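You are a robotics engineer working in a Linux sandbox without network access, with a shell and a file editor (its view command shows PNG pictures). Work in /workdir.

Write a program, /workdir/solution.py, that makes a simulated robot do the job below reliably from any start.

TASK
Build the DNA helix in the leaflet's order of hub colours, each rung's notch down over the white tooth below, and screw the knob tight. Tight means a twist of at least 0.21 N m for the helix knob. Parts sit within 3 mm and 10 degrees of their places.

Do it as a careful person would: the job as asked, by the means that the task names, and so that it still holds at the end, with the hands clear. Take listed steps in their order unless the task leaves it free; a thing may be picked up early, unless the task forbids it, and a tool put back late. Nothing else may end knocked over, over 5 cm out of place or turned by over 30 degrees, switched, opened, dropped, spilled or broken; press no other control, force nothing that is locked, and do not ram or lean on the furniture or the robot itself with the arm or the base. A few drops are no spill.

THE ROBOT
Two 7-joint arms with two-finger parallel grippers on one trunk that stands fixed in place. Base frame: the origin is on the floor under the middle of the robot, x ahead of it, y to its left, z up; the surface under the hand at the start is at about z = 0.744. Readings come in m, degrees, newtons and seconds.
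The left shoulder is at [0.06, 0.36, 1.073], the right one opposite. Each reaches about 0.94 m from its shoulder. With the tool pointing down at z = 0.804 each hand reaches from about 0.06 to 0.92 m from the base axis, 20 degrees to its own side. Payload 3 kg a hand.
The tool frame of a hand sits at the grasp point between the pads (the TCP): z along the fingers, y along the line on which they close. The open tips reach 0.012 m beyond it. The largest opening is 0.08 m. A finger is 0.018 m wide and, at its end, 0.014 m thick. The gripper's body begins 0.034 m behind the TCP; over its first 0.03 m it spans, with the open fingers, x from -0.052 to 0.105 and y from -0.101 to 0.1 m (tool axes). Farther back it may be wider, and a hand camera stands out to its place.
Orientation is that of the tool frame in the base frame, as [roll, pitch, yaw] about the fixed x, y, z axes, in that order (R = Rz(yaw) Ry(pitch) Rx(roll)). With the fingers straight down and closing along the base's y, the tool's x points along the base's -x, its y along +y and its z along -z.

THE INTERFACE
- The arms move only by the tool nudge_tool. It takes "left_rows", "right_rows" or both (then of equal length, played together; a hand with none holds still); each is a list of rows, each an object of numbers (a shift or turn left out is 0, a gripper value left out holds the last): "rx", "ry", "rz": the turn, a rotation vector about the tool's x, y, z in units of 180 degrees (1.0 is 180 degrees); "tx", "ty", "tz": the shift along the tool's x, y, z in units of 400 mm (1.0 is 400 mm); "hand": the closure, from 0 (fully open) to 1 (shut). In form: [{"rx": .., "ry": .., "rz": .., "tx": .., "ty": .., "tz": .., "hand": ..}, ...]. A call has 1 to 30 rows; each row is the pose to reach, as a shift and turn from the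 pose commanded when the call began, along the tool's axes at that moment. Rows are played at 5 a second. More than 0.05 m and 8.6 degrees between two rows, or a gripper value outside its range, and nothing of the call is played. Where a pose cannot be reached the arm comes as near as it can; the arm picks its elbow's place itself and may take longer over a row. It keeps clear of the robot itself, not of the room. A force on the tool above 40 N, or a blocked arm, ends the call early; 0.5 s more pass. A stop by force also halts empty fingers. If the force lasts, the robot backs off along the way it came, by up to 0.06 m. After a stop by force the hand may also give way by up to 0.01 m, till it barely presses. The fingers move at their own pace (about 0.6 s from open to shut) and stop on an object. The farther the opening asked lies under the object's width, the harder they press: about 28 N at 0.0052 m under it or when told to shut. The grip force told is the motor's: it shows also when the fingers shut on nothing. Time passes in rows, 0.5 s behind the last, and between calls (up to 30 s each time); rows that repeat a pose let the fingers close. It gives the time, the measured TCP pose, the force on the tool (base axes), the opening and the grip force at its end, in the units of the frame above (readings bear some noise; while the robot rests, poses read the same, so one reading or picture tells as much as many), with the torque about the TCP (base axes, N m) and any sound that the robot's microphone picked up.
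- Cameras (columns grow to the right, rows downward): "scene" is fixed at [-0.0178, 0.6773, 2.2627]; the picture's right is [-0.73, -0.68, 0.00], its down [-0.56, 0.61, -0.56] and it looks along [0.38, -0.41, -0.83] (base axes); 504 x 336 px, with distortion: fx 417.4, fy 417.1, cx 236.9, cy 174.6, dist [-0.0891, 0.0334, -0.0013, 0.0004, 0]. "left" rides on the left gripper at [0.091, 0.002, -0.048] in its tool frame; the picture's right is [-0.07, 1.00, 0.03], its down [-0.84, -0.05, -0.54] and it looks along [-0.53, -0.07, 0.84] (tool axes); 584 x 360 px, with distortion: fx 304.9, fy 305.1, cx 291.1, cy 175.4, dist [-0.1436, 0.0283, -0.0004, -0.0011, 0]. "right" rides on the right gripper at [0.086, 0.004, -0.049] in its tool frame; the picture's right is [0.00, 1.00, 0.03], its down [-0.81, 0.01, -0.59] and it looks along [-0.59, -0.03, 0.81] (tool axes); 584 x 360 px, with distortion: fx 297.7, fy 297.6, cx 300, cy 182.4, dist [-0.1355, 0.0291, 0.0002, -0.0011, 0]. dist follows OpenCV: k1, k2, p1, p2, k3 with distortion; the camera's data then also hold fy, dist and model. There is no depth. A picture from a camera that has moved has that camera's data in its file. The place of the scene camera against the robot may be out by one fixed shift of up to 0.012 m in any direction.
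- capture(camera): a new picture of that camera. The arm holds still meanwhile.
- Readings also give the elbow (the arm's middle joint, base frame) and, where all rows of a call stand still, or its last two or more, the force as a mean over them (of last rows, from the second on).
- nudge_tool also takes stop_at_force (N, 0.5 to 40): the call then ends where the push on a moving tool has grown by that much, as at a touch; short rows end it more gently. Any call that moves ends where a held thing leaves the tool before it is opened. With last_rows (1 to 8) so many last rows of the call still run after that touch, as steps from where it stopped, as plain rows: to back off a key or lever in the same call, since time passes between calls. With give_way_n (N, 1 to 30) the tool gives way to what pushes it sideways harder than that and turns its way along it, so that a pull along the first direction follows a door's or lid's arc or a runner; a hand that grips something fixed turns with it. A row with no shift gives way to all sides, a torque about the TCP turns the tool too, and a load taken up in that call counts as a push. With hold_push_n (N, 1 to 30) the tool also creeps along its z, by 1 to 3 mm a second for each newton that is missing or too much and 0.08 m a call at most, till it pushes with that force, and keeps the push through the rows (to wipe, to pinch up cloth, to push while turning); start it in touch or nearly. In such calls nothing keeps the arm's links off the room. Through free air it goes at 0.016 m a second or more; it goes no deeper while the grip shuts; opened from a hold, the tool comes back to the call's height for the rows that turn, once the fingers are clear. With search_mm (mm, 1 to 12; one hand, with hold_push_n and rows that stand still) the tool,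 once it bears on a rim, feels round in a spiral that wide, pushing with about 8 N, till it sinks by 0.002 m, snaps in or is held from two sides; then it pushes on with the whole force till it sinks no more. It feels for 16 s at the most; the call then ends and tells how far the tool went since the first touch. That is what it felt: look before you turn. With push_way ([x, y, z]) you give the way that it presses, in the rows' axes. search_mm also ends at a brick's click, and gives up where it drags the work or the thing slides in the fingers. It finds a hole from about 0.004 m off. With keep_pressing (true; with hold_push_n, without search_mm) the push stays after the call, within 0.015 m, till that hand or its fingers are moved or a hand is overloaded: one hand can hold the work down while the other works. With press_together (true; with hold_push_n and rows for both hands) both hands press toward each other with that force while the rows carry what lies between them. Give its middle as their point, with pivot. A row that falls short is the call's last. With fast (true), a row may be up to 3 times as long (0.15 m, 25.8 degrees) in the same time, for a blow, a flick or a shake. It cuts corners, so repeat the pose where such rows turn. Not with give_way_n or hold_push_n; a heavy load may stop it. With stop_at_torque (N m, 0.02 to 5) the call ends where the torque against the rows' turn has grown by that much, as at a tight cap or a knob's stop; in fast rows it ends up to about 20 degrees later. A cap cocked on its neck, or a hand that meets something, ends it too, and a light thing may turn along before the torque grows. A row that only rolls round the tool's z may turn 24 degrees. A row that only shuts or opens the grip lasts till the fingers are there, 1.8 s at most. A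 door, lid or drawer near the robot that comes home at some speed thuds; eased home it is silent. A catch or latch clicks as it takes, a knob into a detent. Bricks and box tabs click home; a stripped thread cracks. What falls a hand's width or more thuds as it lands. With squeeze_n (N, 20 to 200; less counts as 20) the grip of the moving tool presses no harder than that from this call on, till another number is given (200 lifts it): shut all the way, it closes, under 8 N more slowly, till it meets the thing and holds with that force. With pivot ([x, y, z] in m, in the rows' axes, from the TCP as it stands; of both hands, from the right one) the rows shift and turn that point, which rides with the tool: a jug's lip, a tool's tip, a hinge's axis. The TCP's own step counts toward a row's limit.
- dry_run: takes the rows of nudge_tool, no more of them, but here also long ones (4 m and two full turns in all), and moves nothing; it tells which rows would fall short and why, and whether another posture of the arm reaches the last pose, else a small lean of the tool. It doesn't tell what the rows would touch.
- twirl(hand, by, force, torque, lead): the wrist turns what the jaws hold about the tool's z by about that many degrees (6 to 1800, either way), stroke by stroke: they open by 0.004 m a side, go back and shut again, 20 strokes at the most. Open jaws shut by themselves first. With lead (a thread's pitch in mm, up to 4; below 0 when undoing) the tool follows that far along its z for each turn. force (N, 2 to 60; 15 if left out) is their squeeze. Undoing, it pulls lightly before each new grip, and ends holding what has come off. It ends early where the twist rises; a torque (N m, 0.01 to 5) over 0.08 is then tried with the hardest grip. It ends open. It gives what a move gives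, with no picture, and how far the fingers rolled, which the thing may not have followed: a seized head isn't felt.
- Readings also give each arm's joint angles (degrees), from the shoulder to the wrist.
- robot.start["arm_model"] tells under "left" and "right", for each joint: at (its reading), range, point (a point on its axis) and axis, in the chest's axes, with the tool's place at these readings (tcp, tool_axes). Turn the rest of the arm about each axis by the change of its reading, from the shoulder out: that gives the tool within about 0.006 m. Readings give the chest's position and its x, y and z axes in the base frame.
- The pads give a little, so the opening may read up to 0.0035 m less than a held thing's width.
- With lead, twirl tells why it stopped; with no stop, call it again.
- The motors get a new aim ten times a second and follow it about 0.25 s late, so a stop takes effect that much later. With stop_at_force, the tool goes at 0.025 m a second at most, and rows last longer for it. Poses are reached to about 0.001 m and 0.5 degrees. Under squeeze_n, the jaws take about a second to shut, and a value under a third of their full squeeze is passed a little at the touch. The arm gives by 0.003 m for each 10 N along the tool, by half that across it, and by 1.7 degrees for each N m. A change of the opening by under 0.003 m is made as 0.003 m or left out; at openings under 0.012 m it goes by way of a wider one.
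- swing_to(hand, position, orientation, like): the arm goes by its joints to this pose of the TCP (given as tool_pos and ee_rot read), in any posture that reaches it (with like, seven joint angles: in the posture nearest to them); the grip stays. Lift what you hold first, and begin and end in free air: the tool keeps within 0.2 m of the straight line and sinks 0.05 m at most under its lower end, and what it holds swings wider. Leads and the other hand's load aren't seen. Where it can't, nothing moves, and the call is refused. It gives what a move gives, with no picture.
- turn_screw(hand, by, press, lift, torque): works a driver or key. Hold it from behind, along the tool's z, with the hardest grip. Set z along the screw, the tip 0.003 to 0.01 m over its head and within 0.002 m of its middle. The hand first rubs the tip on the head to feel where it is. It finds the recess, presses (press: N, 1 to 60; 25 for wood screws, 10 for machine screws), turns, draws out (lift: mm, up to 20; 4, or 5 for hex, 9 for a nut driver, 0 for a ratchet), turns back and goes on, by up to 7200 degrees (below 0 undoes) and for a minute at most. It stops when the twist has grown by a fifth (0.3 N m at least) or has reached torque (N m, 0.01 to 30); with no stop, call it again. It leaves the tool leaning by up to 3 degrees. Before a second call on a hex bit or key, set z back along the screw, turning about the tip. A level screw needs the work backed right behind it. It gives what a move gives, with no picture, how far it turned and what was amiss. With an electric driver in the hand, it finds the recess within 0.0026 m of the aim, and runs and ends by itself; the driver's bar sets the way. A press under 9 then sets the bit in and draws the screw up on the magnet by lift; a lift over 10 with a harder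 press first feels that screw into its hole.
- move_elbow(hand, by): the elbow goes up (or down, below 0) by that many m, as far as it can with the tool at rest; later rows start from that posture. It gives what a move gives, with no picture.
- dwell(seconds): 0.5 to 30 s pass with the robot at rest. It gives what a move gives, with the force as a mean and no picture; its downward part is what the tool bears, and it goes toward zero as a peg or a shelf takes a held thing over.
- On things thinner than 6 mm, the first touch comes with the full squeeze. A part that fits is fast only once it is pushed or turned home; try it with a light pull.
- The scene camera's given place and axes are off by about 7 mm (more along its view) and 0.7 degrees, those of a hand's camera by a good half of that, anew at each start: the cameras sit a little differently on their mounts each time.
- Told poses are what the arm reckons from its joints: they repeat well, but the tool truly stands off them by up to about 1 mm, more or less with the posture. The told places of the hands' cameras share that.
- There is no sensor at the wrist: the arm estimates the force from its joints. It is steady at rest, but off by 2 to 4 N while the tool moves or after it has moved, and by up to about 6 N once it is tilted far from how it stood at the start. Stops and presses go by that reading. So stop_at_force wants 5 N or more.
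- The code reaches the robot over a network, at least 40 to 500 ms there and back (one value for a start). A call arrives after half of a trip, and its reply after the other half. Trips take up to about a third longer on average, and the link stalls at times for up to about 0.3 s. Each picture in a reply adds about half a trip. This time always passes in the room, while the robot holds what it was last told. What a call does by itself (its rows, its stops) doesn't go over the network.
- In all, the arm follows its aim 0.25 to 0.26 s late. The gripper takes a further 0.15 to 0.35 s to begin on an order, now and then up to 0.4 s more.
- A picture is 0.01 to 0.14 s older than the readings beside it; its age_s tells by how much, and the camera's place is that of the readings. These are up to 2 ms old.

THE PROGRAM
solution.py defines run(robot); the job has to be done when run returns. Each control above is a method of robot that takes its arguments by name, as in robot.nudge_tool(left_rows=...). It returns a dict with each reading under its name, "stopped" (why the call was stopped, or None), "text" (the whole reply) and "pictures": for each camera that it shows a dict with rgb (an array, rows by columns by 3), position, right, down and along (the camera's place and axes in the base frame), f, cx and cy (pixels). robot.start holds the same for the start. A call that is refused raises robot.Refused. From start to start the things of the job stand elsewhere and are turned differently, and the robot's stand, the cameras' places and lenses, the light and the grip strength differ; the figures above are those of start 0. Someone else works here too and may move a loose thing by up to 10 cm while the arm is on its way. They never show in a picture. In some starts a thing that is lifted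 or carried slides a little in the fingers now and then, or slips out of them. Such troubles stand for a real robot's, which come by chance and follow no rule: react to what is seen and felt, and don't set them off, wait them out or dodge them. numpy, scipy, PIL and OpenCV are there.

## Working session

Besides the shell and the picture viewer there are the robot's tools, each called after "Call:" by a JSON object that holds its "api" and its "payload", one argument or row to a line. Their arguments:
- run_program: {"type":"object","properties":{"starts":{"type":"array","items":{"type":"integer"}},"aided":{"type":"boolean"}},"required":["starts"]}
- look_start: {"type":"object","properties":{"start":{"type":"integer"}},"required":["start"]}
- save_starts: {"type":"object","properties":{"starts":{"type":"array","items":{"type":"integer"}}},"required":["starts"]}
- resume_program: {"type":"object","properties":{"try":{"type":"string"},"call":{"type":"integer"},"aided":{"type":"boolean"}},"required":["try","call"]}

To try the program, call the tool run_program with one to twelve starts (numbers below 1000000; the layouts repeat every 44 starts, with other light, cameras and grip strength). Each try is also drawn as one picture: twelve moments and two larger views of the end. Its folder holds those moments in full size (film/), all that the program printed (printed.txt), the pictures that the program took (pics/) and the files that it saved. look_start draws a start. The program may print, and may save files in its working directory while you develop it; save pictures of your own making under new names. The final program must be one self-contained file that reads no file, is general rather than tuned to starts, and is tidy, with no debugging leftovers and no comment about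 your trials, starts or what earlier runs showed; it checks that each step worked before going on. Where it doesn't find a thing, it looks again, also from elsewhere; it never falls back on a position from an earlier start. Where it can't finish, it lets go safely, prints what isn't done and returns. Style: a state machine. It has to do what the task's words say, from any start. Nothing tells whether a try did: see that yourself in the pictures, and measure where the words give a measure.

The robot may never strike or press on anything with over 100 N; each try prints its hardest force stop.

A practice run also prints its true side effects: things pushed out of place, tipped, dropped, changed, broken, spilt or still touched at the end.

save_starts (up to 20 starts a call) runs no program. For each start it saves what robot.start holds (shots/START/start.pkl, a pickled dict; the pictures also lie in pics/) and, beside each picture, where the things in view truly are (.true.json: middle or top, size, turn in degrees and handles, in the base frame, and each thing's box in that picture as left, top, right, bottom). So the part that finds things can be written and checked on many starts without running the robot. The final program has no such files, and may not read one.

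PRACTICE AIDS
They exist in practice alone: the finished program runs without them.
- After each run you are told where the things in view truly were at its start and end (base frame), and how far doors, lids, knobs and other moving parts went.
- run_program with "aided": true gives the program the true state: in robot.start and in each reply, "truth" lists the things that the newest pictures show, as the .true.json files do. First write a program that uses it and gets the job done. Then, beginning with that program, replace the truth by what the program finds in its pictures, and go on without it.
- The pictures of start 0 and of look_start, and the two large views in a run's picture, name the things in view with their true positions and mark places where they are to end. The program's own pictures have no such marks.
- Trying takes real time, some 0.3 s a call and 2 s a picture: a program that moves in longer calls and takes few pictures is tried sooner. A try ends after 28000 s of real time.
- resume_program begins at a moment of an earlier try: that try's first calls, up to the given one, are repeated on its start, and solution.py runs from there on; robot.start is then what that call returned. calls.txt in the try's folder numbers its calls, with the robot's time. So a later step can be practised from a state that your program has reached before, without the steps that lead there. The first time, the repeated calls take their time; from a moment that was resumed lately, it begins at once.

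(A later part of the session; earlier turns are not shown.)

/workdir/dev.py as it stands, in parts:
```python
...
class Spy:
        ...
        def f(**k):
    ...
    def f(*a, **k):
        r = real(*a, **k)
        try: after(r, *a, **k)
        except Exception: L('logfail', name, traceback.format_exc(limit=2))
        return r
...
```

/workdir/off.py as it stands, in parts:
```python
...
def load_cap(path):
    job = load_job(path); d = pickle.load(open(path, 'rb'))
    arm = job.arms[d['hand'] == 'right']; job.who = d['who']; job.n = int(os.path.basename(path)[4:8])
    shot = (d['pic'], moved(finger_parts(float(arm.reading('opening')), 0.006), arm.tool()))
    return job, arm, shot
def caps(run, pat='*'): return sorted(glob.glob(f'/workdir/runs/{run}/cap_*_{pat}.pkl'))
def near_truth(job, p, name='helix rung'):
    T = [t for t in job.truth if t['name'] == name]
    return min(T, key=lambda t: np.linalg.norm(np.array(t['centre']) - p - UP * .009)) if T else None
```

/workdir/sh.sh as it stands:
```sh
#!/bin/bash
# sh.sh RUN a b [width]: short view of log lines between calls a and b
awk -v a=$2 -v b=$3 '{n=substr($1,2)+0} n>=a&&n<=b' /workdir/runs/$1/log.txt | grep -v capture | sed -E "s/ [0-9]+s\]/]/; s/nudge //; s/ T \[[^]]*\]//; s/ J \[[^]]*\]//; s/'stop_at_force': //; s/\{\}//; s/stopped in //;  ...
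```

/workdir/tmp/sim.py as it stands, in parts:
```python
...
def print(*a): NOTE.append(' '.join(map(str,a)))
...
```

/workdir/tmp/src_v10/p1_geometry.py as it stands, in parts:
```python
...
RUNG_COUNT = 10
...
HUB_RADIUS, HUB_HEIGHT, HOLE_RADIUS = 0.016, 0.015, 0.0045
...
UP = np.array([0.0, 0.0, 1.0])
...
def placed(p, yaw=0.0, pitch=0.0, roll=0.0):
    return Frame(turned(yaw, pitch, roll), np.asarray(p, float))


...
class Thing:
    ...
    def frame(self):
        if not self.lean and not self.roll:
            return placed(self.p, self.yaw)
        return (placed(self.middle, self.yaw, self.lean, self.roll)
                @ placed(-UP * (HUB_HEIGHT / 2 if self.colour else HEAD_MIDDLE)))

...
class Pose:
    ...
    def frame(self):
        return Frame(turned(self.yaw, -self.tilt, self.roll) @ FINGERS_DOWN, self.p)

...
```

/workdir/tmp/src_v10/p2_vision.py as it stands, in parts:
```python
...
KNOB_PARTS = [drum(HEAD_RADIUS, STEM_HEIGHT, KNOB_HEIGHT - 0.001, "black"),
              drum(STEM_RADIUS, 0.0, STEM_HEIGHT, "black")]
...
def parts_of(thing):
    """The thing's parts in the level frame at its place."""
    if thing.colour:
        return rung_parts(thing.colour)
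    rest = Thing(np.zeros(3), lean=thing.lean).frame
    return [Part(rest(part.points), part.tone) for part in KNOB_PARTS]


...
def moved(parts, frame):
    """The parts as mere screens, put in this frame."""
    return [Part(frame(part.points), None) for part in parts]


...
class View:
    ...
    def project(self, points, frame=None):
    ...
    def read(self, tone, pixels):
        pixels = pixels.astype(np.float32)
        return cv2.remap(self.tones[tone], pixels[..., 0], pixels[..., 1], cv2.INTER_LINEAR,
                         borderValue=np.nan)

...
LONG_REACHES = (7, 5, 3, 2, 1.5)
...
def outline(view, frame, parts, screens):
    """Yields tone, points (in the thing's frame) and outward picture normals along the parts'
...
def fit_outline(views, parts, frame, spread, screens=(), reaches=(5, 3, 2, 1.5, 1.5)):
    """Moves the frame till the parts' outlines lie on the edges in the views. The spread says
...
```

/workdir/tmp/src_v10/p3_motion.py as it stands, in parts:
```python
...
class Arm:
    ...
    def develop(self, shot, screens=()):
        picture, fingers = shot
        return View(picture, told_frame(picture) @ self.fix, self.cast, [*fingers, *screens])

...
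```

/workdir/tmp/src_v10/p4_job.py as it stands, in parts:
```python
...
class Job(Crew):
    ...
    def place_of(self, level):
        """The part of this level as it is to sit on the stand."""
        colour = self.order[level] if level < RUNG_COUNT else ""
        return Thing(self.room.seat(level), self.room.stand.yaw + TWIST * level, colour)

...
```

```bash
cd /workdir && sed -n 1,330p src/p2_vision.py
```

```text
# ---------------------------------------------------------------------------- shapes
# A part is convex. Its tone names what marks it out in a picture; without one it only hides.
Part = namedtuple("Part", "points tone")


def drum(radius, low, high, tone=None):
    ring = heading(np.arange(0.0, 360.0, 6.0)) * radius
    return Part(np.vstack([ring + UP * low, ring + UP * high]), tone)


def block(xs, ys, zs, tone=None):
    return Part(np.array(list(product(xs, ys, zs)), float), tone)


@lru_cache
def rung_parts(colour):
    """The hub, the two bars, the two caps, the hub's top face and hole, the tooth and the notch."""
    across, heights = (-BAR_HALF, BAR_HALF), (BAR_LOW, BAR_HIGH)
    tooth = drum(0.003, HUB_HEIGHT, HUB_HEIGHT + TOOTH_HEIGHT).points
    return [drum(HUB_RADIUS, 0.0, HUB_HEIGHT, colour),
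            block((-BAR_END, -BAR_ROOT), across, heights, colour),
            block((BAR_ROOT, BAR_END), across, heights, PARTNER[colour]),
            *(block((side * BAR_END, side * RUNG_HALF), (-CAP_HALF, CAP_HALF), (0.001, 0.014))
              for side in (-1, 1)),
            drum(HUB_RADIUS, HUB_HEIGHT, HUB_HEIGHT, "any"),
            drum(HOLE_RADIUS, HUB_HEIGHT, HUB_HEIGHT, "dark"),
            Part(tooth + heading(NOTCH + TWIST) * TOOTH_ORBIT, None),
            block((-0.004, 0.004), (-HUB_RADIUS, -0.012), (0.0, HUB_HEIGHT))]


BASE_PARTS = [drum(BASE_RADIUS, 0.0, BASE_HEIGHT, "black")]
ROD_PARTS = [drum(ROD_RADIUS, COLLAR_TOP, ROD_TOP, "any")]
STAND_PARTS = BASE_PARTS + ROD_PARTS + [drum(HUB_RADIUS, COLLAR_TOP, COLLAR_TOP, "any")]
KNOB_PARTS = [drum(HEAD_RADIUS, STEM_HEIGHT, KNOB_HEIGHT - 0.001, "black"),
              drum(STEM_RADIUS, 0.0, STEM_HEIGHT, "black")]
TRAY_PARTS = [block((-TRAY_HALF[0], TRAY_HALF[0]), (-TRAY_HALF[1], TRAY_HALF[1]),
                    (0.0, TRAY_RIM), "tan")]


def parts_of(thing):
    """The thing's parts in the level frame at its place."""
    if thing.colour:
        return rung_parts(thing.colour)
    rest = Thing(np.zeros(3), lean=thing.lean).frame
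    return [Part(rest(part.points), part.tone) for part in KNOB_PARTS]


def finger_parts(opening, margin):
    """The two fingers in the tool's frame."""
    inner = opening / 2 - margin
    tips = block((-0.009 - margin, 0.009 + margin), (inner, inner + 0.014 + 2 * margin),
                 (0.012 + margin,)).points
    roots = block((-0.012 - margin, 0.012 + margin), (inner, inner + 0.03 + 2 * margin),
                  (-0.04,)).points
    return [Part(np.vstack([tips, roots]) * (1, side, 1), None) for side in (-1, 1)]


def moved(parts, frame):
    """The parts as mere screens, put in this frame."""
    return [Part(frame(part.points), None) for part in parts]


# ---------------------------------------------------------------------------- pictures
def told_frame(picture):
    axes = np.array([picture["right"], picture["down"], picture["along"]], float).T
    return Frame(Rotation.from_matrix(axes).as_matrix(), np.array(picture["position"], float))


class View:
    """A picture with the place of its camera. What the screens hide reads as NaN."""

    def __init__(self, picture, frame, cast, screens=()):
        self.picture, self.frame, self.cast = picture, frame, cast
        self.focal = np.array([picture["f"], picture.get("fy", picture["f"])])
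        self.centre = np.array([picture["cx"], picture["cy"]])
        self.dist = np.array(picture.get("dist", np.zeros(5)), float)
        self.blind = np.zeros(picture["rgb"].shape[:2], np.uint8)
        for screen in screens:
            hull = cv2.convexHull(np.round(self.project(screen.points)).astype(np.int32))
            cv2.fillConvexPoly(self.blind, hull, 1)

    @property
    def rgb(self):
        return (self.picture["rgb"] / self.cast).astype(np.float32)

    def project(self, points, frame=None):
        local = (frame or self.frame).inverse()(points)
        depth = np.maximum(local[..., 2], 0.01)
        x, y = local[..., 0] / depth, local[..., 1] / depth
        k1, k2, p1, p2, k3 = self.dist
        r2 = np.minimum(x * x + y * y, 3.0)
        gain = 1 + r2 * (k1 + r2 * (k2 + r2 * k3))
        bent = np.stack([x * (gain + 2 * p1 * y) + p2 * (r2 + 2 * x * x),
                         y * (gain + 2 * p2 * x) + p1 * (r2 + 2 * y * y)], axis=-1)
        return np.clip(bent * self.focal + self.centre, -1e4, 1e4)

    @cached_property
    def tones(self):
        """For each tone a picture that rises by about 1 from the background to the thing."""
        smooth = cv2.GaussianBlur(self.rgb, (0, 0), 0.6)
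        smooth[self.blind > 0] = np.nan
        total = smooth.sum(axis=2) + 15.0
        red, green, blue = np.moveaxis(smooth, 2, 0) / total
        chroma = (red - green) / np.sqrt(2) + 1j * (red + green - 2 * blue) / np.sqrt(6)
        tones = {"dark": -2.0 * np.log(total), "vivid": np.abs(chroma) / 0.25}
        for colour, (hue, span, depth) in PAINTS.items():
            tint = chroma * np.exp(-1j * np.radians(hue)) / depth
            off_hue = np.abs(tint.imag) / np.tan(np.radians(span))
            tones[colour] = np.clip(tint.real - off_hue, 0, None)
        tan = (chroma * np.exp(-1j * np.radians(TRAY_HUE))).real
        tones["tan"] = np.clip(tan, 0.0, 0.07) / 0.05
        tones["black"] = tones["dark"] - 0.4 * tones["tan"]
        tones["any"] = np.dstack([tones["dark"], 4 * chroma.real, 4 * chroma.imag])
        return {name: layer.astype(np.float32) for name, layer in tones.items()}

    def read(self, tone, pixels):
        pixels = pixels.astype(np.float32)
        return cv2.remap(self.tones[tone], pixels[..., 0], pixels[..., 1], cv2.INTER_LINEAR,
                         borderValue=np.nan)

    def sample(self, tone, points):
        return self.read(tone, self.project(points))

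    def paint(self, colour, points):
        """From 0 to 1, how surely each point shows in this colour."""
        return np.clip((self.sample(colour, points) - 0.4) / 0.2, 0.0, 1.0)


def level_grid(middle, half_x, half_y, step):
    """Points of a level patch, rows along x and columns along y."""
    xs, ys = np.meshgrid(np.arange(-half_x, half_x, step), np.arange(-half_y, half_y, step),
                         indexing="ij")
    return middle + np.stack([xs, ys, np.zeros_like(xs)], axis=-1)


def colour_cast(views, grid):
    """The tint of the grey table, which is the least warm of the large things in this patch."""
    rgb = np.array([cv2.remap(cv2.blur(view.rgb, (7, 7)), view.project(grid).astype(np.float32),
                              None, cv2.INTER_NEAREST) for view in views])
    rgb = rgb[np.isfinite([view.sample("dark", grid) for view in views]) & (rgb.min(axis=3) > 30)]
    tints = rgb / rgb.mean(axis=1, keepdims=True)
    by_warmth = tints[np.argsort(tints[:, 0] - tints[:, 2])]
    cast = np.median(by_warmth[len(tints) // 5:len(tints) * 3 // 10], axis=0)
    for _ in range(5):
        cast = tints[np.linalg.norm(tints - cast, axis=1) < 0.06].mean(axis=0)
    return cast


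def mean_seen(layers, least=1):
    """The mean of the layers without what is hidden, made up with zeros to this many."""
    return np.nansum(layers, axis=0) / np.maximum(np.isfinite(layers).sum(axis=0), least)


def peaks(score, floor, apart):
    """Indices of the local maxima above the floor, best first."""
    crest = cv2.dilate(score, np.ones((apart, apart), np.uint8))
    found = np.argwhere((score >= crest) & (score > floor))
    return sorted(map(tuple, found), key=lambda index: -score[index])


# ---------------------------------------------------------------------------- outline fitting
SWELL = 0.6
LONG_REACHES = (7, 5, 3, 2, 1.5)
Fit = namedtuple("Fit", "frame support seen")


def outline(view, frame, parts, screens):
    """Yields tone, points (in the thing's frame) and outward picture normals along the parts'
    outlines, without the stretches that lie behind another part, merge with one of the same
    tone, or meet a screen. A flat part is a marking on top, which hides nothing."""
    solids = [frame(part.points) for part in parts] + [screen.points for screen in screens]
    tones = [part.tone for part in parts] + [None] * len(screens)
    marking = [np.ptp(part.points[:, 2]) == 0 for part in parts] + [False] * len(screens)
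    depths = [np.linalg.norm(points.mean(axis=0) - view.frame.p) for points in solids[:len(parts)]]
    depths += [0.0] * len(screens)
    flats = [view.project(points) for points in solids]
    rings = [cv2.convexHull(flat.astype(np.float32), returnPoints=False)[:, 0] for flat in flats]
    walls = []
    for flat, ring in zip(flats, rings):
        sides = np.roll(flat[ring], -1, axis=0) - flat[ring]
        lengths = np.linalg.norm(sides, axis=1) + 1e-9
        walls.append((flat[ring], sides[:, ::-1] * (1, -1) / lengths[:, None], lengths))
    for index, part in enumerate(parts):
        if part.tone is None:
            continue
        _, normals, lengths = walls[index]
        ends = np.cumsum(lengths)
        marks = np.linspace(0.0, ends[-1], int(np.clip(ends[-1] / 2, 8, 400)), endpoint=False)
        side = np.searchsorted(ends, marks, side="right")
        corners = part.points[rings[index]]
        left = ((ends[side] - marks) / lengths[side])[:, None]
        points = corners[side] * left + np.roll(corners, -1, axis=0)[side] * (1 - left)
        pixels = view.project(frame(points))
        depth = np.linalg.norm(frame(points) - view.frame.p, axis=1)
        free = np.ones(len(points), bool)
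        for other, (starts, outward, _) in enumerate(walls):
            if other == index or marking[other] or marking[index] and tones[other]:
                continue
            outside = np.max(pixels @ outward.T - np.sum(starts * outward, axis=1), axis=1)
            if tones[other] == part.tone or marking[index] or other >= len(parts):
                free &= outside > 1.0
            else:
                free &= (outside > -2.0) | (depth < depths[other])
        if free.any():
            yield part.tone, points[free], normals[side][free]


def edges(view, tone, pixels, normals, reach):
    """Where the tone falls off along each normal: the offset in pixels, whether there is such
    an edge, and whether the place shows in the picture at all."""
    steps = np.arange(-reach - 1.5, reach + 1.6, 0.5)
    profile = view.read(tone, pixels[:, None] + steps[:, None] * normals[:, None])
    fall = profile[:, :-4] - profile[:, 4:]
    if tone == "any":
        fall = np.linalg.norm(fall, axis=2)
    visible = np.isfinite(fall).all(axis=1)
    fall = np.nan_to_num(fall)
    steps = steps[2:-2]
    crest = (fall[:, 1:-1] >= fall[:, :-2]) & (fall[:, 1:-1] > fall[:, 2:])
    merit = crest * fall[:, 1:-1] * np.exp(-0.5 * (steps[1:-1] / reach) ** 2)
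    best = np.argmax(merit, axis=1)
    before, peak, after = (fall[np.arange(len(fall)), best + shift] for shift in range(3))
    bend = np.maximum(2 * peak - before - after, 1e-6)
    offset = steps[best + 1] + 0.25 * np.clip((after - before) / bend, -1, 1)
    return offset, visible & (merit.max(axis=1) > 0.12), visible


def nudged(frame, change):
    """The frame after a small shift (m) and turn (degrees) along its own x, y, z."""
    return frame @ placed(change[:3], change[5], change[4], change[3])


def fit_outline(views, parts, frame, spread, screens=(), reaches=(5, 3, 2, 1.5, 1.5)):
    """Moves the frame till the parts' outlines lie on the edges in the views. The spread says
    how far it may be off along and about its x, y and z. Blur makes a thing look a little larger
    or smaller all round, which is fitted too. Support is the share of the outline in view that
    found its edge."""
    spread = np.append(spread, SWELL)
    change = np.zeros(7)
    support = seen = 0
    for reach in reaches:
        now = nudged(frame, change * spread)
        probes = [nudged(frame, (change + 0.01 * axis) * spread) for axis in np.eye(6, 7)]
        slopes, offsets, seen = [np.zeros((0, 7))], [np.zeros(0)], 0
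        for view in views:
            for tone, points, normals in outline(view, now, parts, screens):
                pixels = view.project(now(points))
                offset, found, visible = edges(view, tone, pixels + normals * SWELL * change[6],
                                               normals, reach)
                slope = [np.sum((view.project(probe(points)) - pixels) * normals, axis=1) / 0.01
                         for probe in probes] + [np.full(len(points), SWELL)]
                slopes.append(np.transpose(slope)[found])
                offsets.append(offset[found])
                seen += int(visible.sum())
        slopes, offsets = np.vstack(slopes), np.concatenate(offsets)
        step = np.zeros(7)
        for width in (reach, reach / 2, reach / 3, reach / 3):
            weights = 0.5 / (1 + ((offsets - slopes @ step) / width) ** 2) ** 2
            weighted = slopes.T * weights
            step = np.linalg.solve(weighted @ slopes + np.eye(7), weighted @ offsets - change)
        change += step
        support = np.sum(np.abs(offsets - slopes @ step) < 1.0) / max(seen, 1)
    return Fit(nudged(frame, change * spread), support, seen)


def fit_thing(views, parts, frame, spread, screens=()):
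    """The bars pin a rung down except along their length, so several places are tried."""
    fits = [fit_outline(views, parts, frame @ placed((slide, 0.0, 0.0)), spread, screens)
            for slide in (0.0, 0.005, -0.005)]
    return max(fits, key=lambda fit: fit.support)


def flat_spread(shift, turn):
    return (shift, shift, 0.0, 0.0, 0.0, turn)


def upright(frame, colour=""):
    return Thing(frame.p, bearing(frame.R[:, 0]), colour)


# ---------------------------------------------------------------------------- finding things
YAWS = np.arange(0.0, 360.0, 4.0)


def bar_match(views, hub, colour):
    """For each of the YAWS, from 0 to 1, how well a rung's two bars show around this point."""
    spokes = heading(YAWS)[:, None] * np.linspace(0.021, 0.044, 8)[:, None]
    own, other = (
        mean_seen(np.hstack([view.paint(tone, hub + side * spokes) for view in views]).T, 8)
        for tone, side in ((colour, -1), (PARTNER[colour], 1)))
    return gaussian_filter1d(np.sqrt(own * other), 1.5, mode="wrap")


def find_rungs(view, middle, half_x, half_y, ground, support=0.5):
    """The rungs within this patch, taken to lie flat; ground(p) is the floor's point under p."""
    grid = level_grid(middle + UP * BAR_HIGH, half_x, half_y, 0.002)
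    disc = cv2.getStructuringElement(cv2.MORPH_ELLIPSE, (15, 15)).astype(np.float32)
    hints = []
    for colour in PAINTS:
        filled = cv2.filter2D(np.nan_to_num(view.paint(colour, grid)), -1, disc / disc.sum())
        for index in peaks(cv2.GaussianBlur(filled, (0, 0), 1.0), 0.55, 9):
            bars = bar_match([view], grid[index], colour)
            if bars.max() > 0.35:
                hints.append((bars.max() + filled[index], colour,
                              placed(ground(grid[index]), YAWS[np.argmax(bars)])))
    rungs = []
    for _, colour, frame in sorted(hints, key=lambda hint: -hint[0]):
        fit = fit_thing([view], rung_parts(colour), frame @ placed((0.003, 0.0, 0.0)),
                        flat_spread(0.005, 8.0))
        rung = upright(fit.frame, colour)
        if fit.support > support and not any(map(rung.is_like, rungs)):
            rungs.append(rung)
    return rungs


def lettering(views, rung):
    """Above zero if the views show white letters on the side taken for the rung's top, and
    none on the other side."""
    frame, evidence = rung.frame, 0.0
    for view in views:
        facing = unit(view.frame.p - frame.p) @ frame.R[:, 2]
        marks = []
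        for side, tone in ((-1, rung.colour), (1, PARTNER[rung.colour])):
            middle = np.array([side * 0.033, 0.0005, BAR_HIGH if facing > 0 else BAR_LOW])
            face = frame(level_grid(middle, 0.0115, 0.003, 0.001))
            paint = np.mean(view.sample(tone, face) + view.sample("dark", face), axis=1)
            if tone != "yellow" and np.isfinite(paint).all():
                marks.append(min(paint[:5].max(), paint[-5:].max()) - paint[6:-6].min())
```

```bash
cd /workdir && cat vt.py | head -40; cat > tmp/g1.py <<'EOF'
import sys
exec(open('/workdir/off.py').read())
run=sys.argv[1]; first=int(sys.argv[2])
cs=[c for c in caps(run,'check_knob_*')]
cs=cs[first:first+4]
views=[];sides=[]
for c in cs:
    job,arm,shot=load_cap(c); views.append(arm.develop(shot)); sides.append(arm.side)
goal=job.place_of(RUNG_COUNT); rung=job.place_of(RUNG_COUNT-1)
print('goal',goal.p,'truth',near_truth(job,goal.p,'helix knob')['foot_top_z'],near_truth(job,rung.p)['foot_top_z'])
def one(vs):
    fits = [fit_outline(vs, KNOB_PARTS, placed(goal.p + UP * lift),(0.002, 0.002, 0.003, 0, 0, 0)) for lift in (0.0, 0.004, 0.008, 0.012)]
    fit = max(fits, key=lambda fit: fit.support)
    top = fit_outline(vs, parts_of(rung), rung.frame, (0.001, 0.001, 0.003, 0, 0, 8.0), moved(KNOB_PARTS, fit.frame), LONG_REACHES)
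    print([( (1000*(f.frame.p-goal.p)).round(1).tolist(), round(f.support,2)) for f in fits], 'top', (1000*(top.frame.p-rung.p)).round(1), round(top.support,2))
    return fit,top
fit,top=one(views)
one(views[:2]); one(views[2:])
tiles=[]
for v in views:
    c=v.project(goal.p+UP*0.003); S=6; h=45
    x0,y0=int(c[0])-h,int(c[1])-h
    im=cv2.resize(np.ascontiguousarray(v.picture['rgb'][y0:y0+2*h,x0:x0+2*h]),None,fx=S,fy=S,interpolation=cv2.INTER_CUBIC)
    im=np.clip(255*(im/255.)**0.6,0,255).astype(np.uint8)
    for fr,parts,col in ((fit.frame,KNOB_PARTS,(0,255,0)),(top.frame,parts_of(rung),(255,0,255))):
        for tone,pts,n in outline(v,fr,parts,()):
            for q in v.project(fr(pts)): cv2.circle(im,(int((q[0]-x0+.5)*S),int((q[1]-y0+.5)*S)),1,col,-1)
    tiles.append(im)
Image.fromarray(np.vstack([np.hstack(tiles[:2]),np.hstack(tiles[2:])])).save('/workdir/tmp/v.png')
EOF
python tmp/g1.py 042_start4401 4
```

```text
# offline helpers for the vision part
import pickle,glob,json,time,sys
import os
for _f in sorted(glob.glob('/workdir/src/p[1-4]_*.py')): exec(compile(open(_f).read(),_f,'exec'))
def snaps(run,tag='*'):
    out=[]
    for f in sorted(glob.glob(f'/workdir/runs/{run}/snap_*_{tag}.pkl')):
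        d=pickle.load(open(f,'rb')); d['name']=os.path.basename(f)[5:-4]
        c=np.array(d['pic']['position']); r=d['read']
        d['hand']=min(('left','right'),key=lambda h:np.linalg.norm(c-r[h+'_tool_pos']))
        e=r[d['hand']+'_ee_rot']; d['tool']=placed(r[d['hand']+'_tool_pos'],e[2],e[1],e[0]); d['opening']=r[d['hand']+'_opening']
        out.append(d)
    return out
def truth(s):
    things={}
    for f in glob.glob(f'/workdir/shots/{s}/pics/*.true.json'):
        for t in json.load(open(f))['things']: things[(t['name'],tuple(t['centre']))]=t
    return list(things.values())
def mkview(d,cast,fix=None):
    fr=told_frame(d['pic'])
    if fix is not None: fr=fr@fix
    return View(d['pic'],fr,cast,moved(finger_parts(d['opening'],0.006),d['tool']))
def draw(view,items,scale=2,box=None,g=0.7):
    im=(255*np.clip(view.rgb/255.,0,1)**g).astype(np.uint8)[...,::-1].copy()
    im[view.blind>0]//=2
    im=cv2.resize(im,None,fx=scale,fy=scale,interpolation=cv2.INTER_CUBIC)
    for fr,parts,scr in items:
        for tone,pts,nrm in outline(view,fr,parts,scr):
            for u in view.project(fr(pts)):
                cv2.circle(im,(int(round((u[0]+.5)*scale-.5)),int(round((u[1]+.5)*scale-.5))),0 if scale<3 else 1,(255,0,255),-1)
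    if box is not None: im=im[int(box[1]*scale):int(box[3]*scale),int(box[0]*scale):int(box[2]*scale)]
    return im[::-1,::-1]
def tile(ims,cols,out):
    H=max(i.shape[0] for i in ims); W=max(i.shape[1] for i in ims)
    ims=[cv2.copyMakeBorder(np.ascontiguousarray(i),0,H-i.shape[0],0,W-i.shape[1],0) for i in ims]
    while len(ims)%cols: ims.append(np.zeros_like(ims[0]))
    cv2.imwrite(out,np.vstack([np.hstack(ims[i:i+cols]) for i in range(0,len(ims),cols)]))
np.set_printoptions(precision=4,suppress=True,linewidth=160)
goal [ 0.7662 -0.0412  0.9172] truth [0.916, 0.937] [0.901, 0.92]
[([-0.1, 0.1, -1.0], np.float64(0.47)), ([-0.4, -1.0, 0.2], np.float64(0.48)), ([0.2, -0.2, 7.7], np.float64(0.17)), ([0.6, 0.9, 14.9], np.float64(0.17))] top [-0.6  0.3 -2.5] 0.51
[([-0.7, 0.8, -2.5], np.float64(0.86)), ([-0.8, 0.8, -1.2], np.float64(0.51)), ([-0.2, 1.0, 7.7], np.float64(0.14)), ([0.5, 0.4, 14.9], np.float64(0.21))] top [-0.6  0.2 -2.7] 0.67
[([-0.4, -1.1, 0.2], np.float64(0.87)), ([-0.5, -1.2, 0.2], np.float64(0.89)), ([-0.1, -0.7, 7.9], np.float64(0.23)), ([0.4, 0.2, 13.6], np.float64(0.14))] top [-0.4 -0.7  0.3] 0.58
```

View /workdir/tmp/v.png

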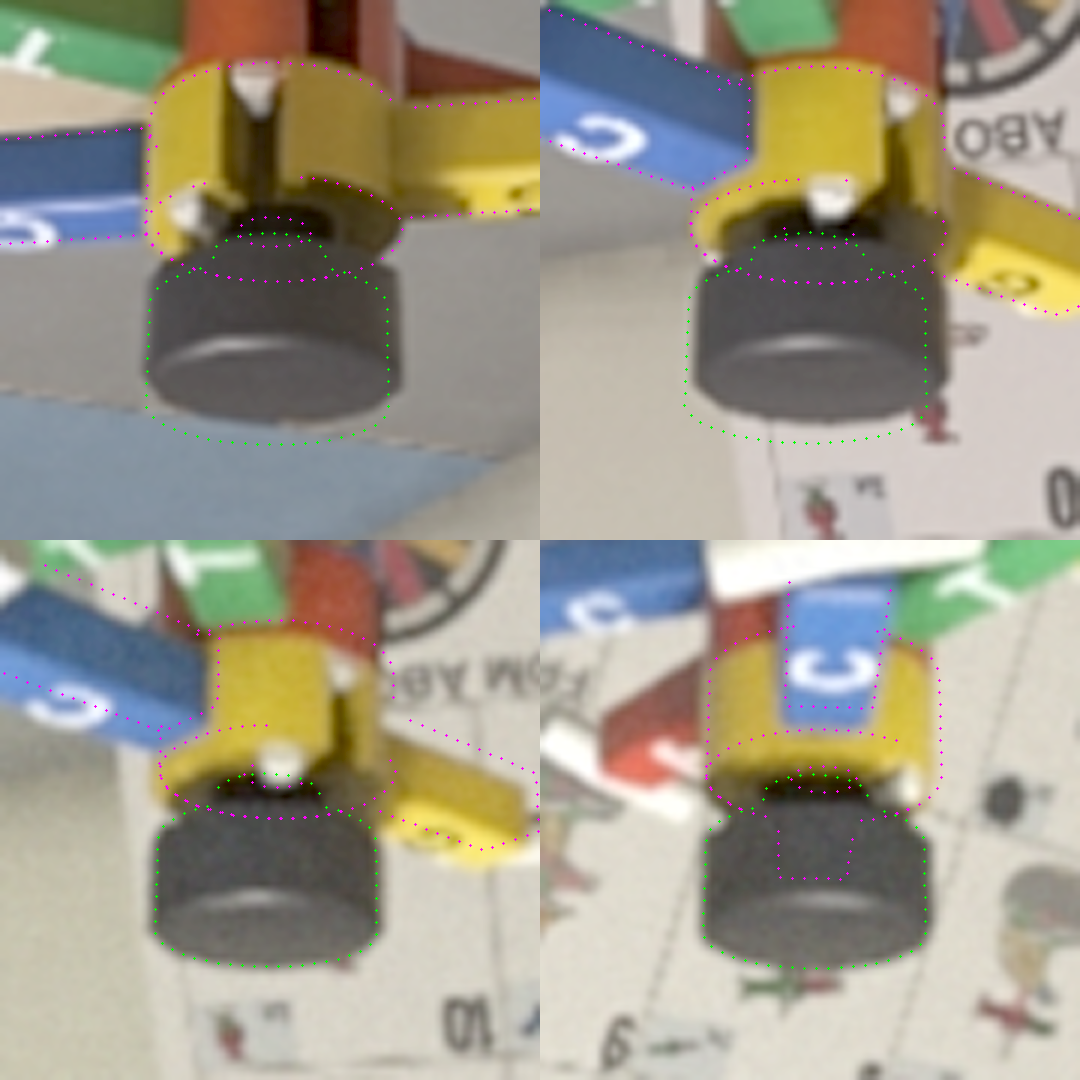

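```bash
cd /workdir && cat > tmp/g2.py <<'EOF'
import sys
exec(open('/workdir/off.py').read())
def one(job,vs):
    goal=job.place_of(RUNG_COUNT); rung=job.place_of(RUNG_COUNT-1)
    fits = [fit_outline(vs, KNOB_PARTS, placed(goal.p + UP * lift),(0.002, 0.002, 0.003, 0, 0, 0)) for lift in (-0.002, 0.001, 0.004, 0.008, 0.012)]
    fit = max(fits, key=lambda fit: fit.support)
    top = fit_outline(vs, parts_of(rung), rung.frame, (0.001, 0.001, 0.003, 0, 0, 8.0), moved(KNOB_PARTS, fit.frame), LONG_REACHES)
    return '%.1f(%.2f,%.2f,%d)'%(1000*(fit.frame.p[2]-top.frame.p[2]-HUB_HEIGHT),fit.support,top.support,len(vs))
for run in sorted(os.listdir('/workdir/runs')):
    if run<'037': continue
    sts=sorted(int(os.path.basename(f)[3:7]) for f in glob.glob(f'/workdir/runs/{run}/st_*_check_knob.pkl'))[:2]
    cs=caps(run,'check_knob_*'); out=[]
    for s in sts:
        by={'left':[],'right':[]}
        for c in cs:
            if s<int(os.path.basename(c)[4:8])<s+28:
                job,arm,shot=load_cap(c); by[arm.side].append(arm.develop(shot))
        if not by['left']+by['right']: continue
        k=near_truth(job,job.room.stand.p,'helix knob'); st=near_truth(job,job.room.stand.p,'helix stand')
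        out.append(' '.join(one(job,v[:2]) for v in by.values() if v)+(' T%.0f'%(1000*(k['centre'][2]-st['centre'][2]-0.0905)) if k and st else ''))
    if out: print(run[:3],run[9:],' | '.join(out))
EOF
python tmp/g2.py
```

```text
039 176 8.0(0.79,0.67,2) 8.4(0.89,0.80,2) T8 | 0.4(0.87,0.59,2) 0.6(0.88,0.73,2) T2
039 180 8.5(0.83,0.63,2) 8.2(0.94,0.70,2) T7 | 1.1(0.82,0.55,2) 0.2(0.86,0.71,2) T1
039 181 8.4(0.90,0.69,2) 8.3(0.89,0.80,2) T8 | 0.3(0.92,0.67,2) 0.0(0.82,0.74,2) T-0
039 186 8.2(0.81,0.61,2) 7.7(0.87,0.58,2) T8 | 0.1(0.80,0.56,2) -0.4(0.81,0.62,2) T1
039 192 8.5(0.86,0.70,2) 8.7(0.90,0.58,2) T8 | -0.3(0.87,0.61,2) 0.2(0.86,0.55,2) T1
039 193 8.2(0.92,0.71,2) 8.0(0.90,0.68,2) T8 | 0.8(0.84,0.70,2) 0.1(0.78,0.61,2) T1
039 194 8.5(0.90,0.76,2) 8.0(0.84,0.75,2) T9 | 0.4(0.87,0.76,2) 0.1(0.86,0.73,2) T1
039 208 7.9(0.82,0.75,2) 8.0(0.81,0.62,2) T9 | -0.3(0.83,0.73,2) -0.4(0.87,0.63,2) T1
039 30 8.3(0.81,0.60,2) 7.8(0.89,0.56,2) T8 | 0.0(0.88,0.61,2) -0.1(0.87,0.61,2) T-0
039 34 7.8(0.85,0.57,2) 8.4(0.94,0.78,2) T8 | -0.6(0.84,0.60,2) 0.2(0.92,0.78,2) T1
039 38 7.8(0.85,0.64,2) 8.4(0.90,0.68,2) T7 | -0.2(0.85,0.67,2) 0.3(0.87,0.65,2) T1
039 40 8.6(0.89,0.57,2) 8.0(0.91,0.67,2) T9 | 0.8(0.85,0.43,2) -0.6(0.90,0.69,2) T1
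040 192 8.1(0.86,0.71,2) 9.2(0.94,0.57,2) T8 | -0.3(0.89,0.68,2) 0.2(0.85,0.50,2) T1
042 194 8.4(0.89,0.76,2) 8.0(0.84,0.75,2) T9 | 0.3(0.90,0.75,2) 0.1(0.88,0.69,2) T1
042 4401 8.4(0.97,0.68,2) 8.0(0.87,0.65,2) T8 | 0.1(0.86,0.67,2) -0.0(0.89,0.58,2) T1
042 4403 8.5(0.86,0.71,2) 8.1(0.86,0.62,2) T8 | 0.3(0.89,0.58,2) -0.1(0.92,0.60,2) T1
042 4449 8.4(0.90,0.70,2) 8.9(0.87,0.67,2) T8 | 0.1(0.92,0.68,2) 0.4(0.86,0.65,2) T-0
042 4451 8.1(0.86,0.77,2) 8.0(0.79,0.73,2) T8 | 0.5(0.88,0.68,2) 0.2(0.84,0.72,2) T1
042 4499 8.1(0.86,0.72,2) 8.5(0.95,0.62,2) T8 | -0.0(0.84,0.68,2) 0.2(0.83,0.60,2) T-0
042 4547 8.2(0.84,0.72,2) 7.4(0.77,0.61,2) T8 | 0.0(0.87,0.69,2) -0.4(0.83,0.54,2) T1
042 4737 8.5(0.96,0.80,2) 8.3(0.90,0.78,2) T9 | 0.1(0.88,0.76,2) -0.5(0.87,0.73,2) T1
042 4833 8.3(0.89,0.71,2) 8.8(0.94,0.70,2) T8 | 0.6(0.88,0.75,2) 0.9(0.92,0.66,2) T1
```

```bash
cd /workdir && ./sh.sh 042_start34 900 945 190
```

```text
[900] move_ r 0 {'hand': 'right','by': 0.3} [0.3799,-0.4486,1.0643] [-179.8,0.1,179.8] F [0.0,0.3,-0.4] op 0.0241 
[901] l 11 [0.4483,0.1468,0.8596] [-179.9,-8.0,153.0] F [0.3,0.8,1.2] op 0.0798 
[902] move_ l 0 {'hand': 'left','by': 0.3} [0.4482,0.1468,0.8595] [-179.8,-7.9,153.1] F [0.5,1.0,1.1] op 0.0798 
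[903] l 1 [0.4483,0.1468,0.8596] [-179.8,-7.9,153.1] F [0.6,1.0,1.2] op 0.0798 
[904] close red [0.4465 0.1644 0.7337] 150.5 0 0 true [0.446,0.163,0.743] yaw 151.0 tilt 0 z [0.734,0.753]
[905] l 11 [0.378,0.4496,1.0641] [-179.8,-0.1,-179.9] F [0.7,0.0,0.8] op 0.0798 
[906] r 1 [0.3798,-0.4487,1.0644] [-179.8,0.1,179.8] F [2.2,-2.1,0.1] op 0.0269 
[907] r 1 [0.3798,-0.4487,1.0644] [-179.8,0.1,179.8] F [2.3,-2.1,0.1] op 0.0269 
[908] r 26 [0.4791,0.1472,0.7995] [179.9,26.9,-29.6] F [-0.1,-1.3,0.6] op 0.0269 
[909] r 2 [0.4792,0.147,0.7995] [179.9,26.9,-29.6] F [0.0,-1.3,0.5] op 0.0269 
[910] r 2 [0.4767,0.1472,0.7999] [179.9,26.9,-29.6] F [-1.3,-0.9,1.5] op 0.0269 
[911] r 1 [0.4767,0.1473,0.7999] [179.9,26.9,-29.6] F [-1.3,-0.9,1.5] op 0.0269 
[912] fit still_there d [-0.5 1.3 0. ] [ 0. 0. -0.2] sup 0.73 161 | at [0.4463 0.163 0.7337] 150.3 true [0.446,0.163,0.743] yaw 151.0 tilt 0 z [0.734,0.753]
[913] r 2 [0.4769,0.1476,0.7757] [179.9,26.9,-29.6] F [-0.4,1.3,-2.4] op 0.0269 
[914] r 10 {8.0} [0.4768,0.1472,0.7504] [179.9,26.9,-29.6] F [-1.6,0.6,1.8] op 0.0269 
[915] r 1 [0.4769,0.1472,0.7503] [179.9,26.9,-29.6] F [-1.5,0.7,1.8] op 0.0115 
[916] r 1 [0.4768,0.1472,0.7503] [179.9,26.9,-29.6] F [-1.6,0.7,1.7] op 0.0115 
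[917] r 6 [0.4765,0.1473,0.8] [179.9,26.9,-29.6] F [1.4,2.4,-0.5] op 0.0115 
[917] pick True right w 0.0114 tilt 27.0 op 0.026 cost 0.0 true [0.446,0.164,0.793] yaw 151.0 tilt 0 z [0.783,0.803]
[917] STATE align level 8
[918] r 23 [0.6093,-0.0976,0.9691] [-179.7,27.1,-55.6] F [1.1,1.3,-0.3] op 0.0115 
[919] r 4 [0.6086,-0.0972,0.9491] [-179.8,27.1,-55.6] F [-0.3,1.0,0.0] op 0.0115 
[920] r 2 [0.6087,-0.0972,0.9492] [-179.8,27.1,-55.6] F [-0.3,1.1,0.0] op 0.0115 
[921] r 2 [0.6102,-0.0979,0.9481] [179.7,27.2,-55.9] F [-1.6,0.1,-0.2] op 0.0115 
[922] l 20 [0.6853,0.0664,1.0278] [-179.9,41.9,49.3] F [0.2,-1.3,-0.5] op 0.0798 
[923] l 1 [0.6854,0.0665,1.0277] [-179.9,41.9,49.4] F [0.2,-1.2,-0.7] op 0.0798 
[924] fit sight_held d [ 1.8 -0. 0.5] [ 0. -1.6 0. ] sup 0.71 100 | at [ 0.5891 -0.0669 0.9327] 124.2 true [0.59,-0.069,0.941] yaw 125.0 tilt 1 z [0.931,0.952]
[924] rod [ 0.7964 -0.6047 0. ] 1.0
[925] r 1 [0.6102,-0.0978,0.948] [179.7,27.2,-55.9] F [-0.2,0.4,-2.4] op 0.0115 
[926] rod [-0.7974 -0.6035 0. ] 0.2
[926] STATE thread level 8
[927] r 3 [0.6109,-0.0996,0.9487] [179.6,25.0,-55.9] F [1.1,0.1,-1.1] op 0.0115 
[928] r 14 {6.0} [0.6118,-0.1005,0.9372] [179.7,25.3,-55.7] F [0.1,-0.4,-0.2] op 0.0112 STOP row 14 force on the tool changed by as much as was asked; the 
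[929] r 5 {6.0} [0.6103,-0.0987,0.9345] [179.7,25.4,-55.7] F [-0.7,-0.2,0.8] op 0.0112 
[929] feel_in 33 True [0. 0.]
[930] l 1 [0.6853,0.0665,1.0278] [-179.9,41.9,49.4] F [0.6,-2.2,-0.7] op 0.0798 
[931] fit sight_held d [-5.2 0. 4.4] [ 0. -4.1 0. ] sup 0.52 90 | at [ 0.5923 -0.0726 0.9223] 124.3 true [0.591,-0.07,0.932] yaw 124.0 tilt 7 z [0.916,0.949]
[931] PRINT THREAD: the red rung has slid in the fingers
[931] STATE recover level 8
[932] l 2 {8.0} [0.6853,0.0665,1.0278] [-179.9,41.9,49.4] F [0.9,-2.3,-0.9] op 0.0798 
[933] r 8 {8.0} [0.611,-0.0987,0.9646] [179.7,25.3,-55.7] F [-1.7,2.2,-1.0] op 0.0112 
[934] l 20 [0.3793,0.4503,1.0637] [-179.9,-0.1,179.9] F [-0.3,0.5,0.6] op 0.0798 
[935] r 30 [0.3917,0.0207,0.7985] [179.7,25.8,150.0] F [1.0,0.8,-1.0] op 0.0 STOP row 30 held thing left the tool; the commanded pose is now th 
[935] PRINT RECOVER: the right arm was stopped: row 30 held thing left the tool; the commanded pose is now the measured one
[935] STATE recover level 8
[936] l 2 {8.0} [0.38,0.4503,1.0636] [-179.9,-0.1,179.8] F [-0.5,0.5,-0.3] op 0.0798 
[936] LOST red rung 0.0
[937] r 1 [0.3917,0.0208,0.7986] [179.7,25.7,150.0] F [0.9,0.9,-1.0] op 0.0259 
[938] r 1 [0.3917,0.0208,0.7986] [179.7,25.7,150.0] F [0.8,0.9,-1.0] op 0.0259 
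[939] r 2 {8.0} [0.3917,0.0208,0.7986] [179.7,25.7,150.0] F [0.9,0.8,-1.0] op 0.0259 
[940] r 19 [0.3795,-0.4494,1.0637] [180.0,0.0,-179.9] F [0.5,-1.3,-1.0] op 0.0259 
[941] move_ r 0 {'hand': 'right','by': 0.3} [0.3797,-0.4489,1.0638] [-179.9,0.0,180.0] F [-0.2,-2.6,0.1] op 0.0259 
[941] STATE survey level 8
[942] l 10 [0.5597,0.1694,1.1082] [-180.0,-17.9,179.9] F [0.0,1.6,0.8] op 0.0798 
[943] l 1 [0.5594,0.17,1.1082] [-179.9,-17.8,179.9] F [0.6,2.1,0.4] op 0.0798 
[945] l 4 [0.6401,0.1697,1.1082] [180.0,-3.0,-180.0] F [1.4,-0.3,0.7] op 0.0798 
```

```bash
cd /workdir && grep -E "PRINT|STATE|feel_in|sight_held|threaded" runs/042_start34/log.txt | awk '{n=substr($1,2)+0} n>=935&&n<=1200' | sed -E 's/ [0-9]+s\]/]/; s/  +/ /g; s/, /,/g' | cut -c1-200; echo; ./sh.sh 042_start34 405 460 190 | grep -v move_ | head -40
```

```text
[935] PRINT RECOVER: the right arm was stopped: stopped in row 30 (right hand): the held thing left the tool; the commanded pose is now the measured one
[935] STATE recover level 8
[941] STATE survey level 8
[955] STATE fetch level 8
[988] STATE fetch level 8
[1014] STATE align level 8
[1020] fit sight_held d [1. 0. 1.] [ 0. -1.8 0. ] sup 0.78 101 | at [ 0.5889 -0.0673 0.934 ] 124.5 true [0.59,-0.068,0.943] yaw 124.0 tilt 1 z [0.933,0.953]
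[1022] STATE thread level 8
[1025] feel_in 33 True [0. 0.]
[1027] fit sight_held d [0.9 0. 3.5] [ 0. -1.5 0. ] sup 0.64 102 | at [ 0.59 -0.068 0.9233] 124.3 true [0.591,-0.07,0.932] yaw 124.0 tilt 4 z [0.918,0.946]
[1030] feel_in 11 True [0. 0.]
[1036] STATE check_rung level 8
[1067] threaded red 6 0.09 1170 (array([ 0.,-0.,-0.]),array([ 0.2,-0.5,-0.4])) true [0.59,-0.068,0.874] yaw 88.0 tilt 0 z [0.864,0.883] goal yaw -168.0
[1067] found_threaded None 0.25412216733824067
[1067] PRINT CHECK_RUNG: the red rung is not to be seen on the rod
[1067] STATE recover level 8
[1070] STATE survey level 8
[1084] STATE check_rung level 8
[1107] threaded red 6 0.1 1175 (array([ 0. ,-0.1,0.3]),array([ 0.6,-0.3,-0.4])) true [0.59,-0.068,0.874] yaw 88.0 tilt 0 z [0.864,0.883] goal yaw -168.0
[1107] found_threaded None 0.2585137076984125
[1107] STATE fetch level 8
[1107] PRINT FETCH: no red rung is to be seen
[1107] STATE recover level 8
[1110] STATE survey level 8
[1124] STATE fetch level 8
[1137] PRINT FETCH: the red rung is not where it was
[1137] STATE recover level 8
[1142] STATE survey level 8
[1156] STATE fetch level 8
[1170] PRINT FETCH: the red rung is not where it was
[1170] STATE recover level 8
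[1175] STATE survey level 8

[405] r 5 {6.0} [0.6109,-0.0994,0.9346] [179.9,27.2,-55.9] F [-1.9,0.8,1.3] op 0.0115 
[405] feel_in 33 True [0. 0.]
[406] l 1 [0.6865,0.0666,1.0275] [-179.8,41.9,49.7] F [1.2,-3.4,0.1] op 0.0794 
[407] fit sight_held d [-2.3 -0. 2.6] [-0. -2.2 -0. ] sup 0.63 91 | at [ 0.5896 -0.0681 0.9211] -55.9 true [0.59,-0.069,0.931] yaw -56.0 tilt 3 z [0.919,0.943]
[408] r 2 [0.611,-0.0995,0.9335] [179.7,28.8,-56.0] F [-1.6,1.0,2.1] op 0.0115 
[409] r 4 [0.6107,-0.0996,0.9275] [179.6,28.9,-56.0] F [-1.6,1.8,2.2] op 0.0115 
[410] r 8 {6.0} [0.6105,-0.099,0.9217] [179.6,28.8,-56.0] F [-1.6,3.0,2.0] op 0.0115 STOP row 7 force on the tool changed by as much as was asked; the 
[411] r 5 {6.0} [0.6106,-0.0992,0.9205] [-179.8,29.0,-55.7] F [-2.1,3.4,1.7] op 0.0115 STOP row 5 force on the tool changed by as much as was asked; the 
[412] r 4 [0.611,-0.1002,0.9256] [180.0,29.1,-55.7] F [-2.0,5.5,-1.1] op 0.0115 
[413] r 8 {6.0} [0.6107,-0.0995,0.924] [180.0,29.4,-55.7] F [-1.0,4.3,-1.1] op 0.0115 STOP row 5 force on the tool changed by as much as was asked; the 
[414] r 7 {6.0} [0.611,-0.0997,0.9226] [179.9,29.2,-55.6] F [-2.5,4.8,-2.4] op 0.0115 STOP row 5 force on the tool changed by as much as was asked; the 
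[415] r 3 [0.6114,-0.1007,0.9274] [179.8,28.7,-55.8] F [-1.5,3.1,-0.6] op 0.0115 
[416] r 8 {6.0} [0.6111,-0.0997,0.9266] [179.9,29.0,-55.7] F [-2.2,0.9,2.3] op 0.0115 STOP row 4 force on the tool changed by as much as was asked; the 
[417] r 3 [0.6113,-0.0997,0.9268] [-179.7,28.6,-55.3] F [-4.4,2.1,2.8] op 0.0115 
[418] r 8 {6.0} [0.6115,-0.0994,0.9218] [-179.7,28.7,-55.3] F [0.2,2.4,0.4] op 0.0115 STOP row 8 force on the tool changed by as much as was asked; the 
[419] r 5 {6.0} [0.6115,-0.0994,0.9218] [-179.6,28.8,-55.1] F [0.3,2.2,0.1] op 0.0115 STOP row 5 force on the tool changed by as much as was asked; the 
[420] r 3 [0.6106,-0.1007,0.9266] [-180.0,28.9,-56.0] F [2.9,1.4,-0.2] op 0.0115 
[421] r 8 {6.0} [0.6106,-0.0999,0.9218] [-179.9,29.2,-56.0] F [1.0,-0.7,-1.3] op 0.0115 STOP row 8 force on the tool changed by as much as was asked; the 
[422] r 5 {6.0} [0.6106,-0.0999,0.9216] [-179.9,29.3,-56.1] F [0.8,-0.1,-1.8] op 0.0115 STOP row 5 force on the tool changed by as much as was asked; the 
[423] r 3 [0.6118,-0.1011,0.9269] [-179.9,29.3,-55.6] F [-1.6,3.2,-0.5] op 0.0115 
[424] r 8 {6.0} [0.6123,-0.1014,0.924] [-179.9,29.4,-55.5] F [-1.3,3.9,1.0] op 0.0115 STOP row 6 force on the tool changed by as much as was asked; the 
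[425] r 7 {6.0} [0.6119,-0.1011,0.9205] [-179.8,29.1,-55.6] F [-2.6,4.7,5.4] op 0.0115 
[425] feel_in 11 True [-2. 0.]
[426] r 20 {8.0} [0.6139,-0.1051,0.8492] [-179.9,29.6,-55.7] F [2.3,-2.6,-0.3] op 0.0115 STOP row 16 force on the tool changed by as much as was asked; the 
[427] r 26 {8.0} [0.613,-0.1034,0.8375] [180.0,29.2,-55.8] F [2.0,-5.2,-1.2] op 0.0119 STOP row 18 force on the tool changed by as much as was asked; the 
[428] r 14 {8.0} [0.6133,-0.1035,0.8368] [-179.9,29.4,-55.8] F [2.6,-5.8,0.0] op 0.0119 STOP row 6 force on the tool changed by as much as was asked; the 
[429] r 22 {6.0} [0.6135,-0.104,0.8372] [179.8,29.1,-55.5] F [2.5,-3.2,-3.3] op 0.0115 STOP row 4 force on the tool changed by as much as was asked; the 
[430] r 1 [0.6133,-0.1034,0.837] [179.7,29.2,-55.6] F [-0.6,0.9,-2.9] op 0.0255 
[431] r 1 [0.6135,-0.1036,0.837] [179.7,29.1,-55.6] F [-0.6,0.9,-2.9] op 0.0255 
[432] r 8 [0.6314,-0.1303,0.9042] [-179.9,28.1,-55.4] F [-1.5,0.6,-0.5] op 0.0255 
[432] STATE check_rung level 3
[433] r 19 [0.379,-0.4491,1.0643] [-180.0,0.0,179.8] F [0.8,1.2,-1.2] op 0.0255 
[434] l 22 [0.563,-0.0796,0.9271] [179.9,10.0,-178.8] F [-0.9,0.1,0.7] op 0.0794 
[436] l 1 [0.5627,-0.08,0.9268] [179.9,10.0,-178.8] F [-2.9,-1.0,-1.0] op 0.0794 
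[438] l 9 [0.5656,-0.0516,0.9276] [179.8,10.0,126.4] F [1.6,-0.4,1.1] op 0.0794 
[439] l 1 [0.5655,-0.0517,0.9275] [179.8,9.9,126.5] F [1.7,-0.4,1.2] op 0.0794 
[441] l 9 [0.59,-0.0378,0.9276] [-179.9,9.8,71.4] F [0.0,0.7,1.1] op 0.0794 
[442] l 1 [0.5899,-0.0379,0.9277] [-179.9,9.8,71.4] F [0.0,0.7,0.9] op 0.0794 
[444] l 16 [0.3786,0.4485,1.0652] [179.9,0.1,-179.8] F [1.0,-0.2,1.7] op 0.0794 
[445] r 13 [0.5577,-0.0543,0.9246] [-179.8,10.1,168.8] F [1.0,0.4,1.0] op 0.0255 
```

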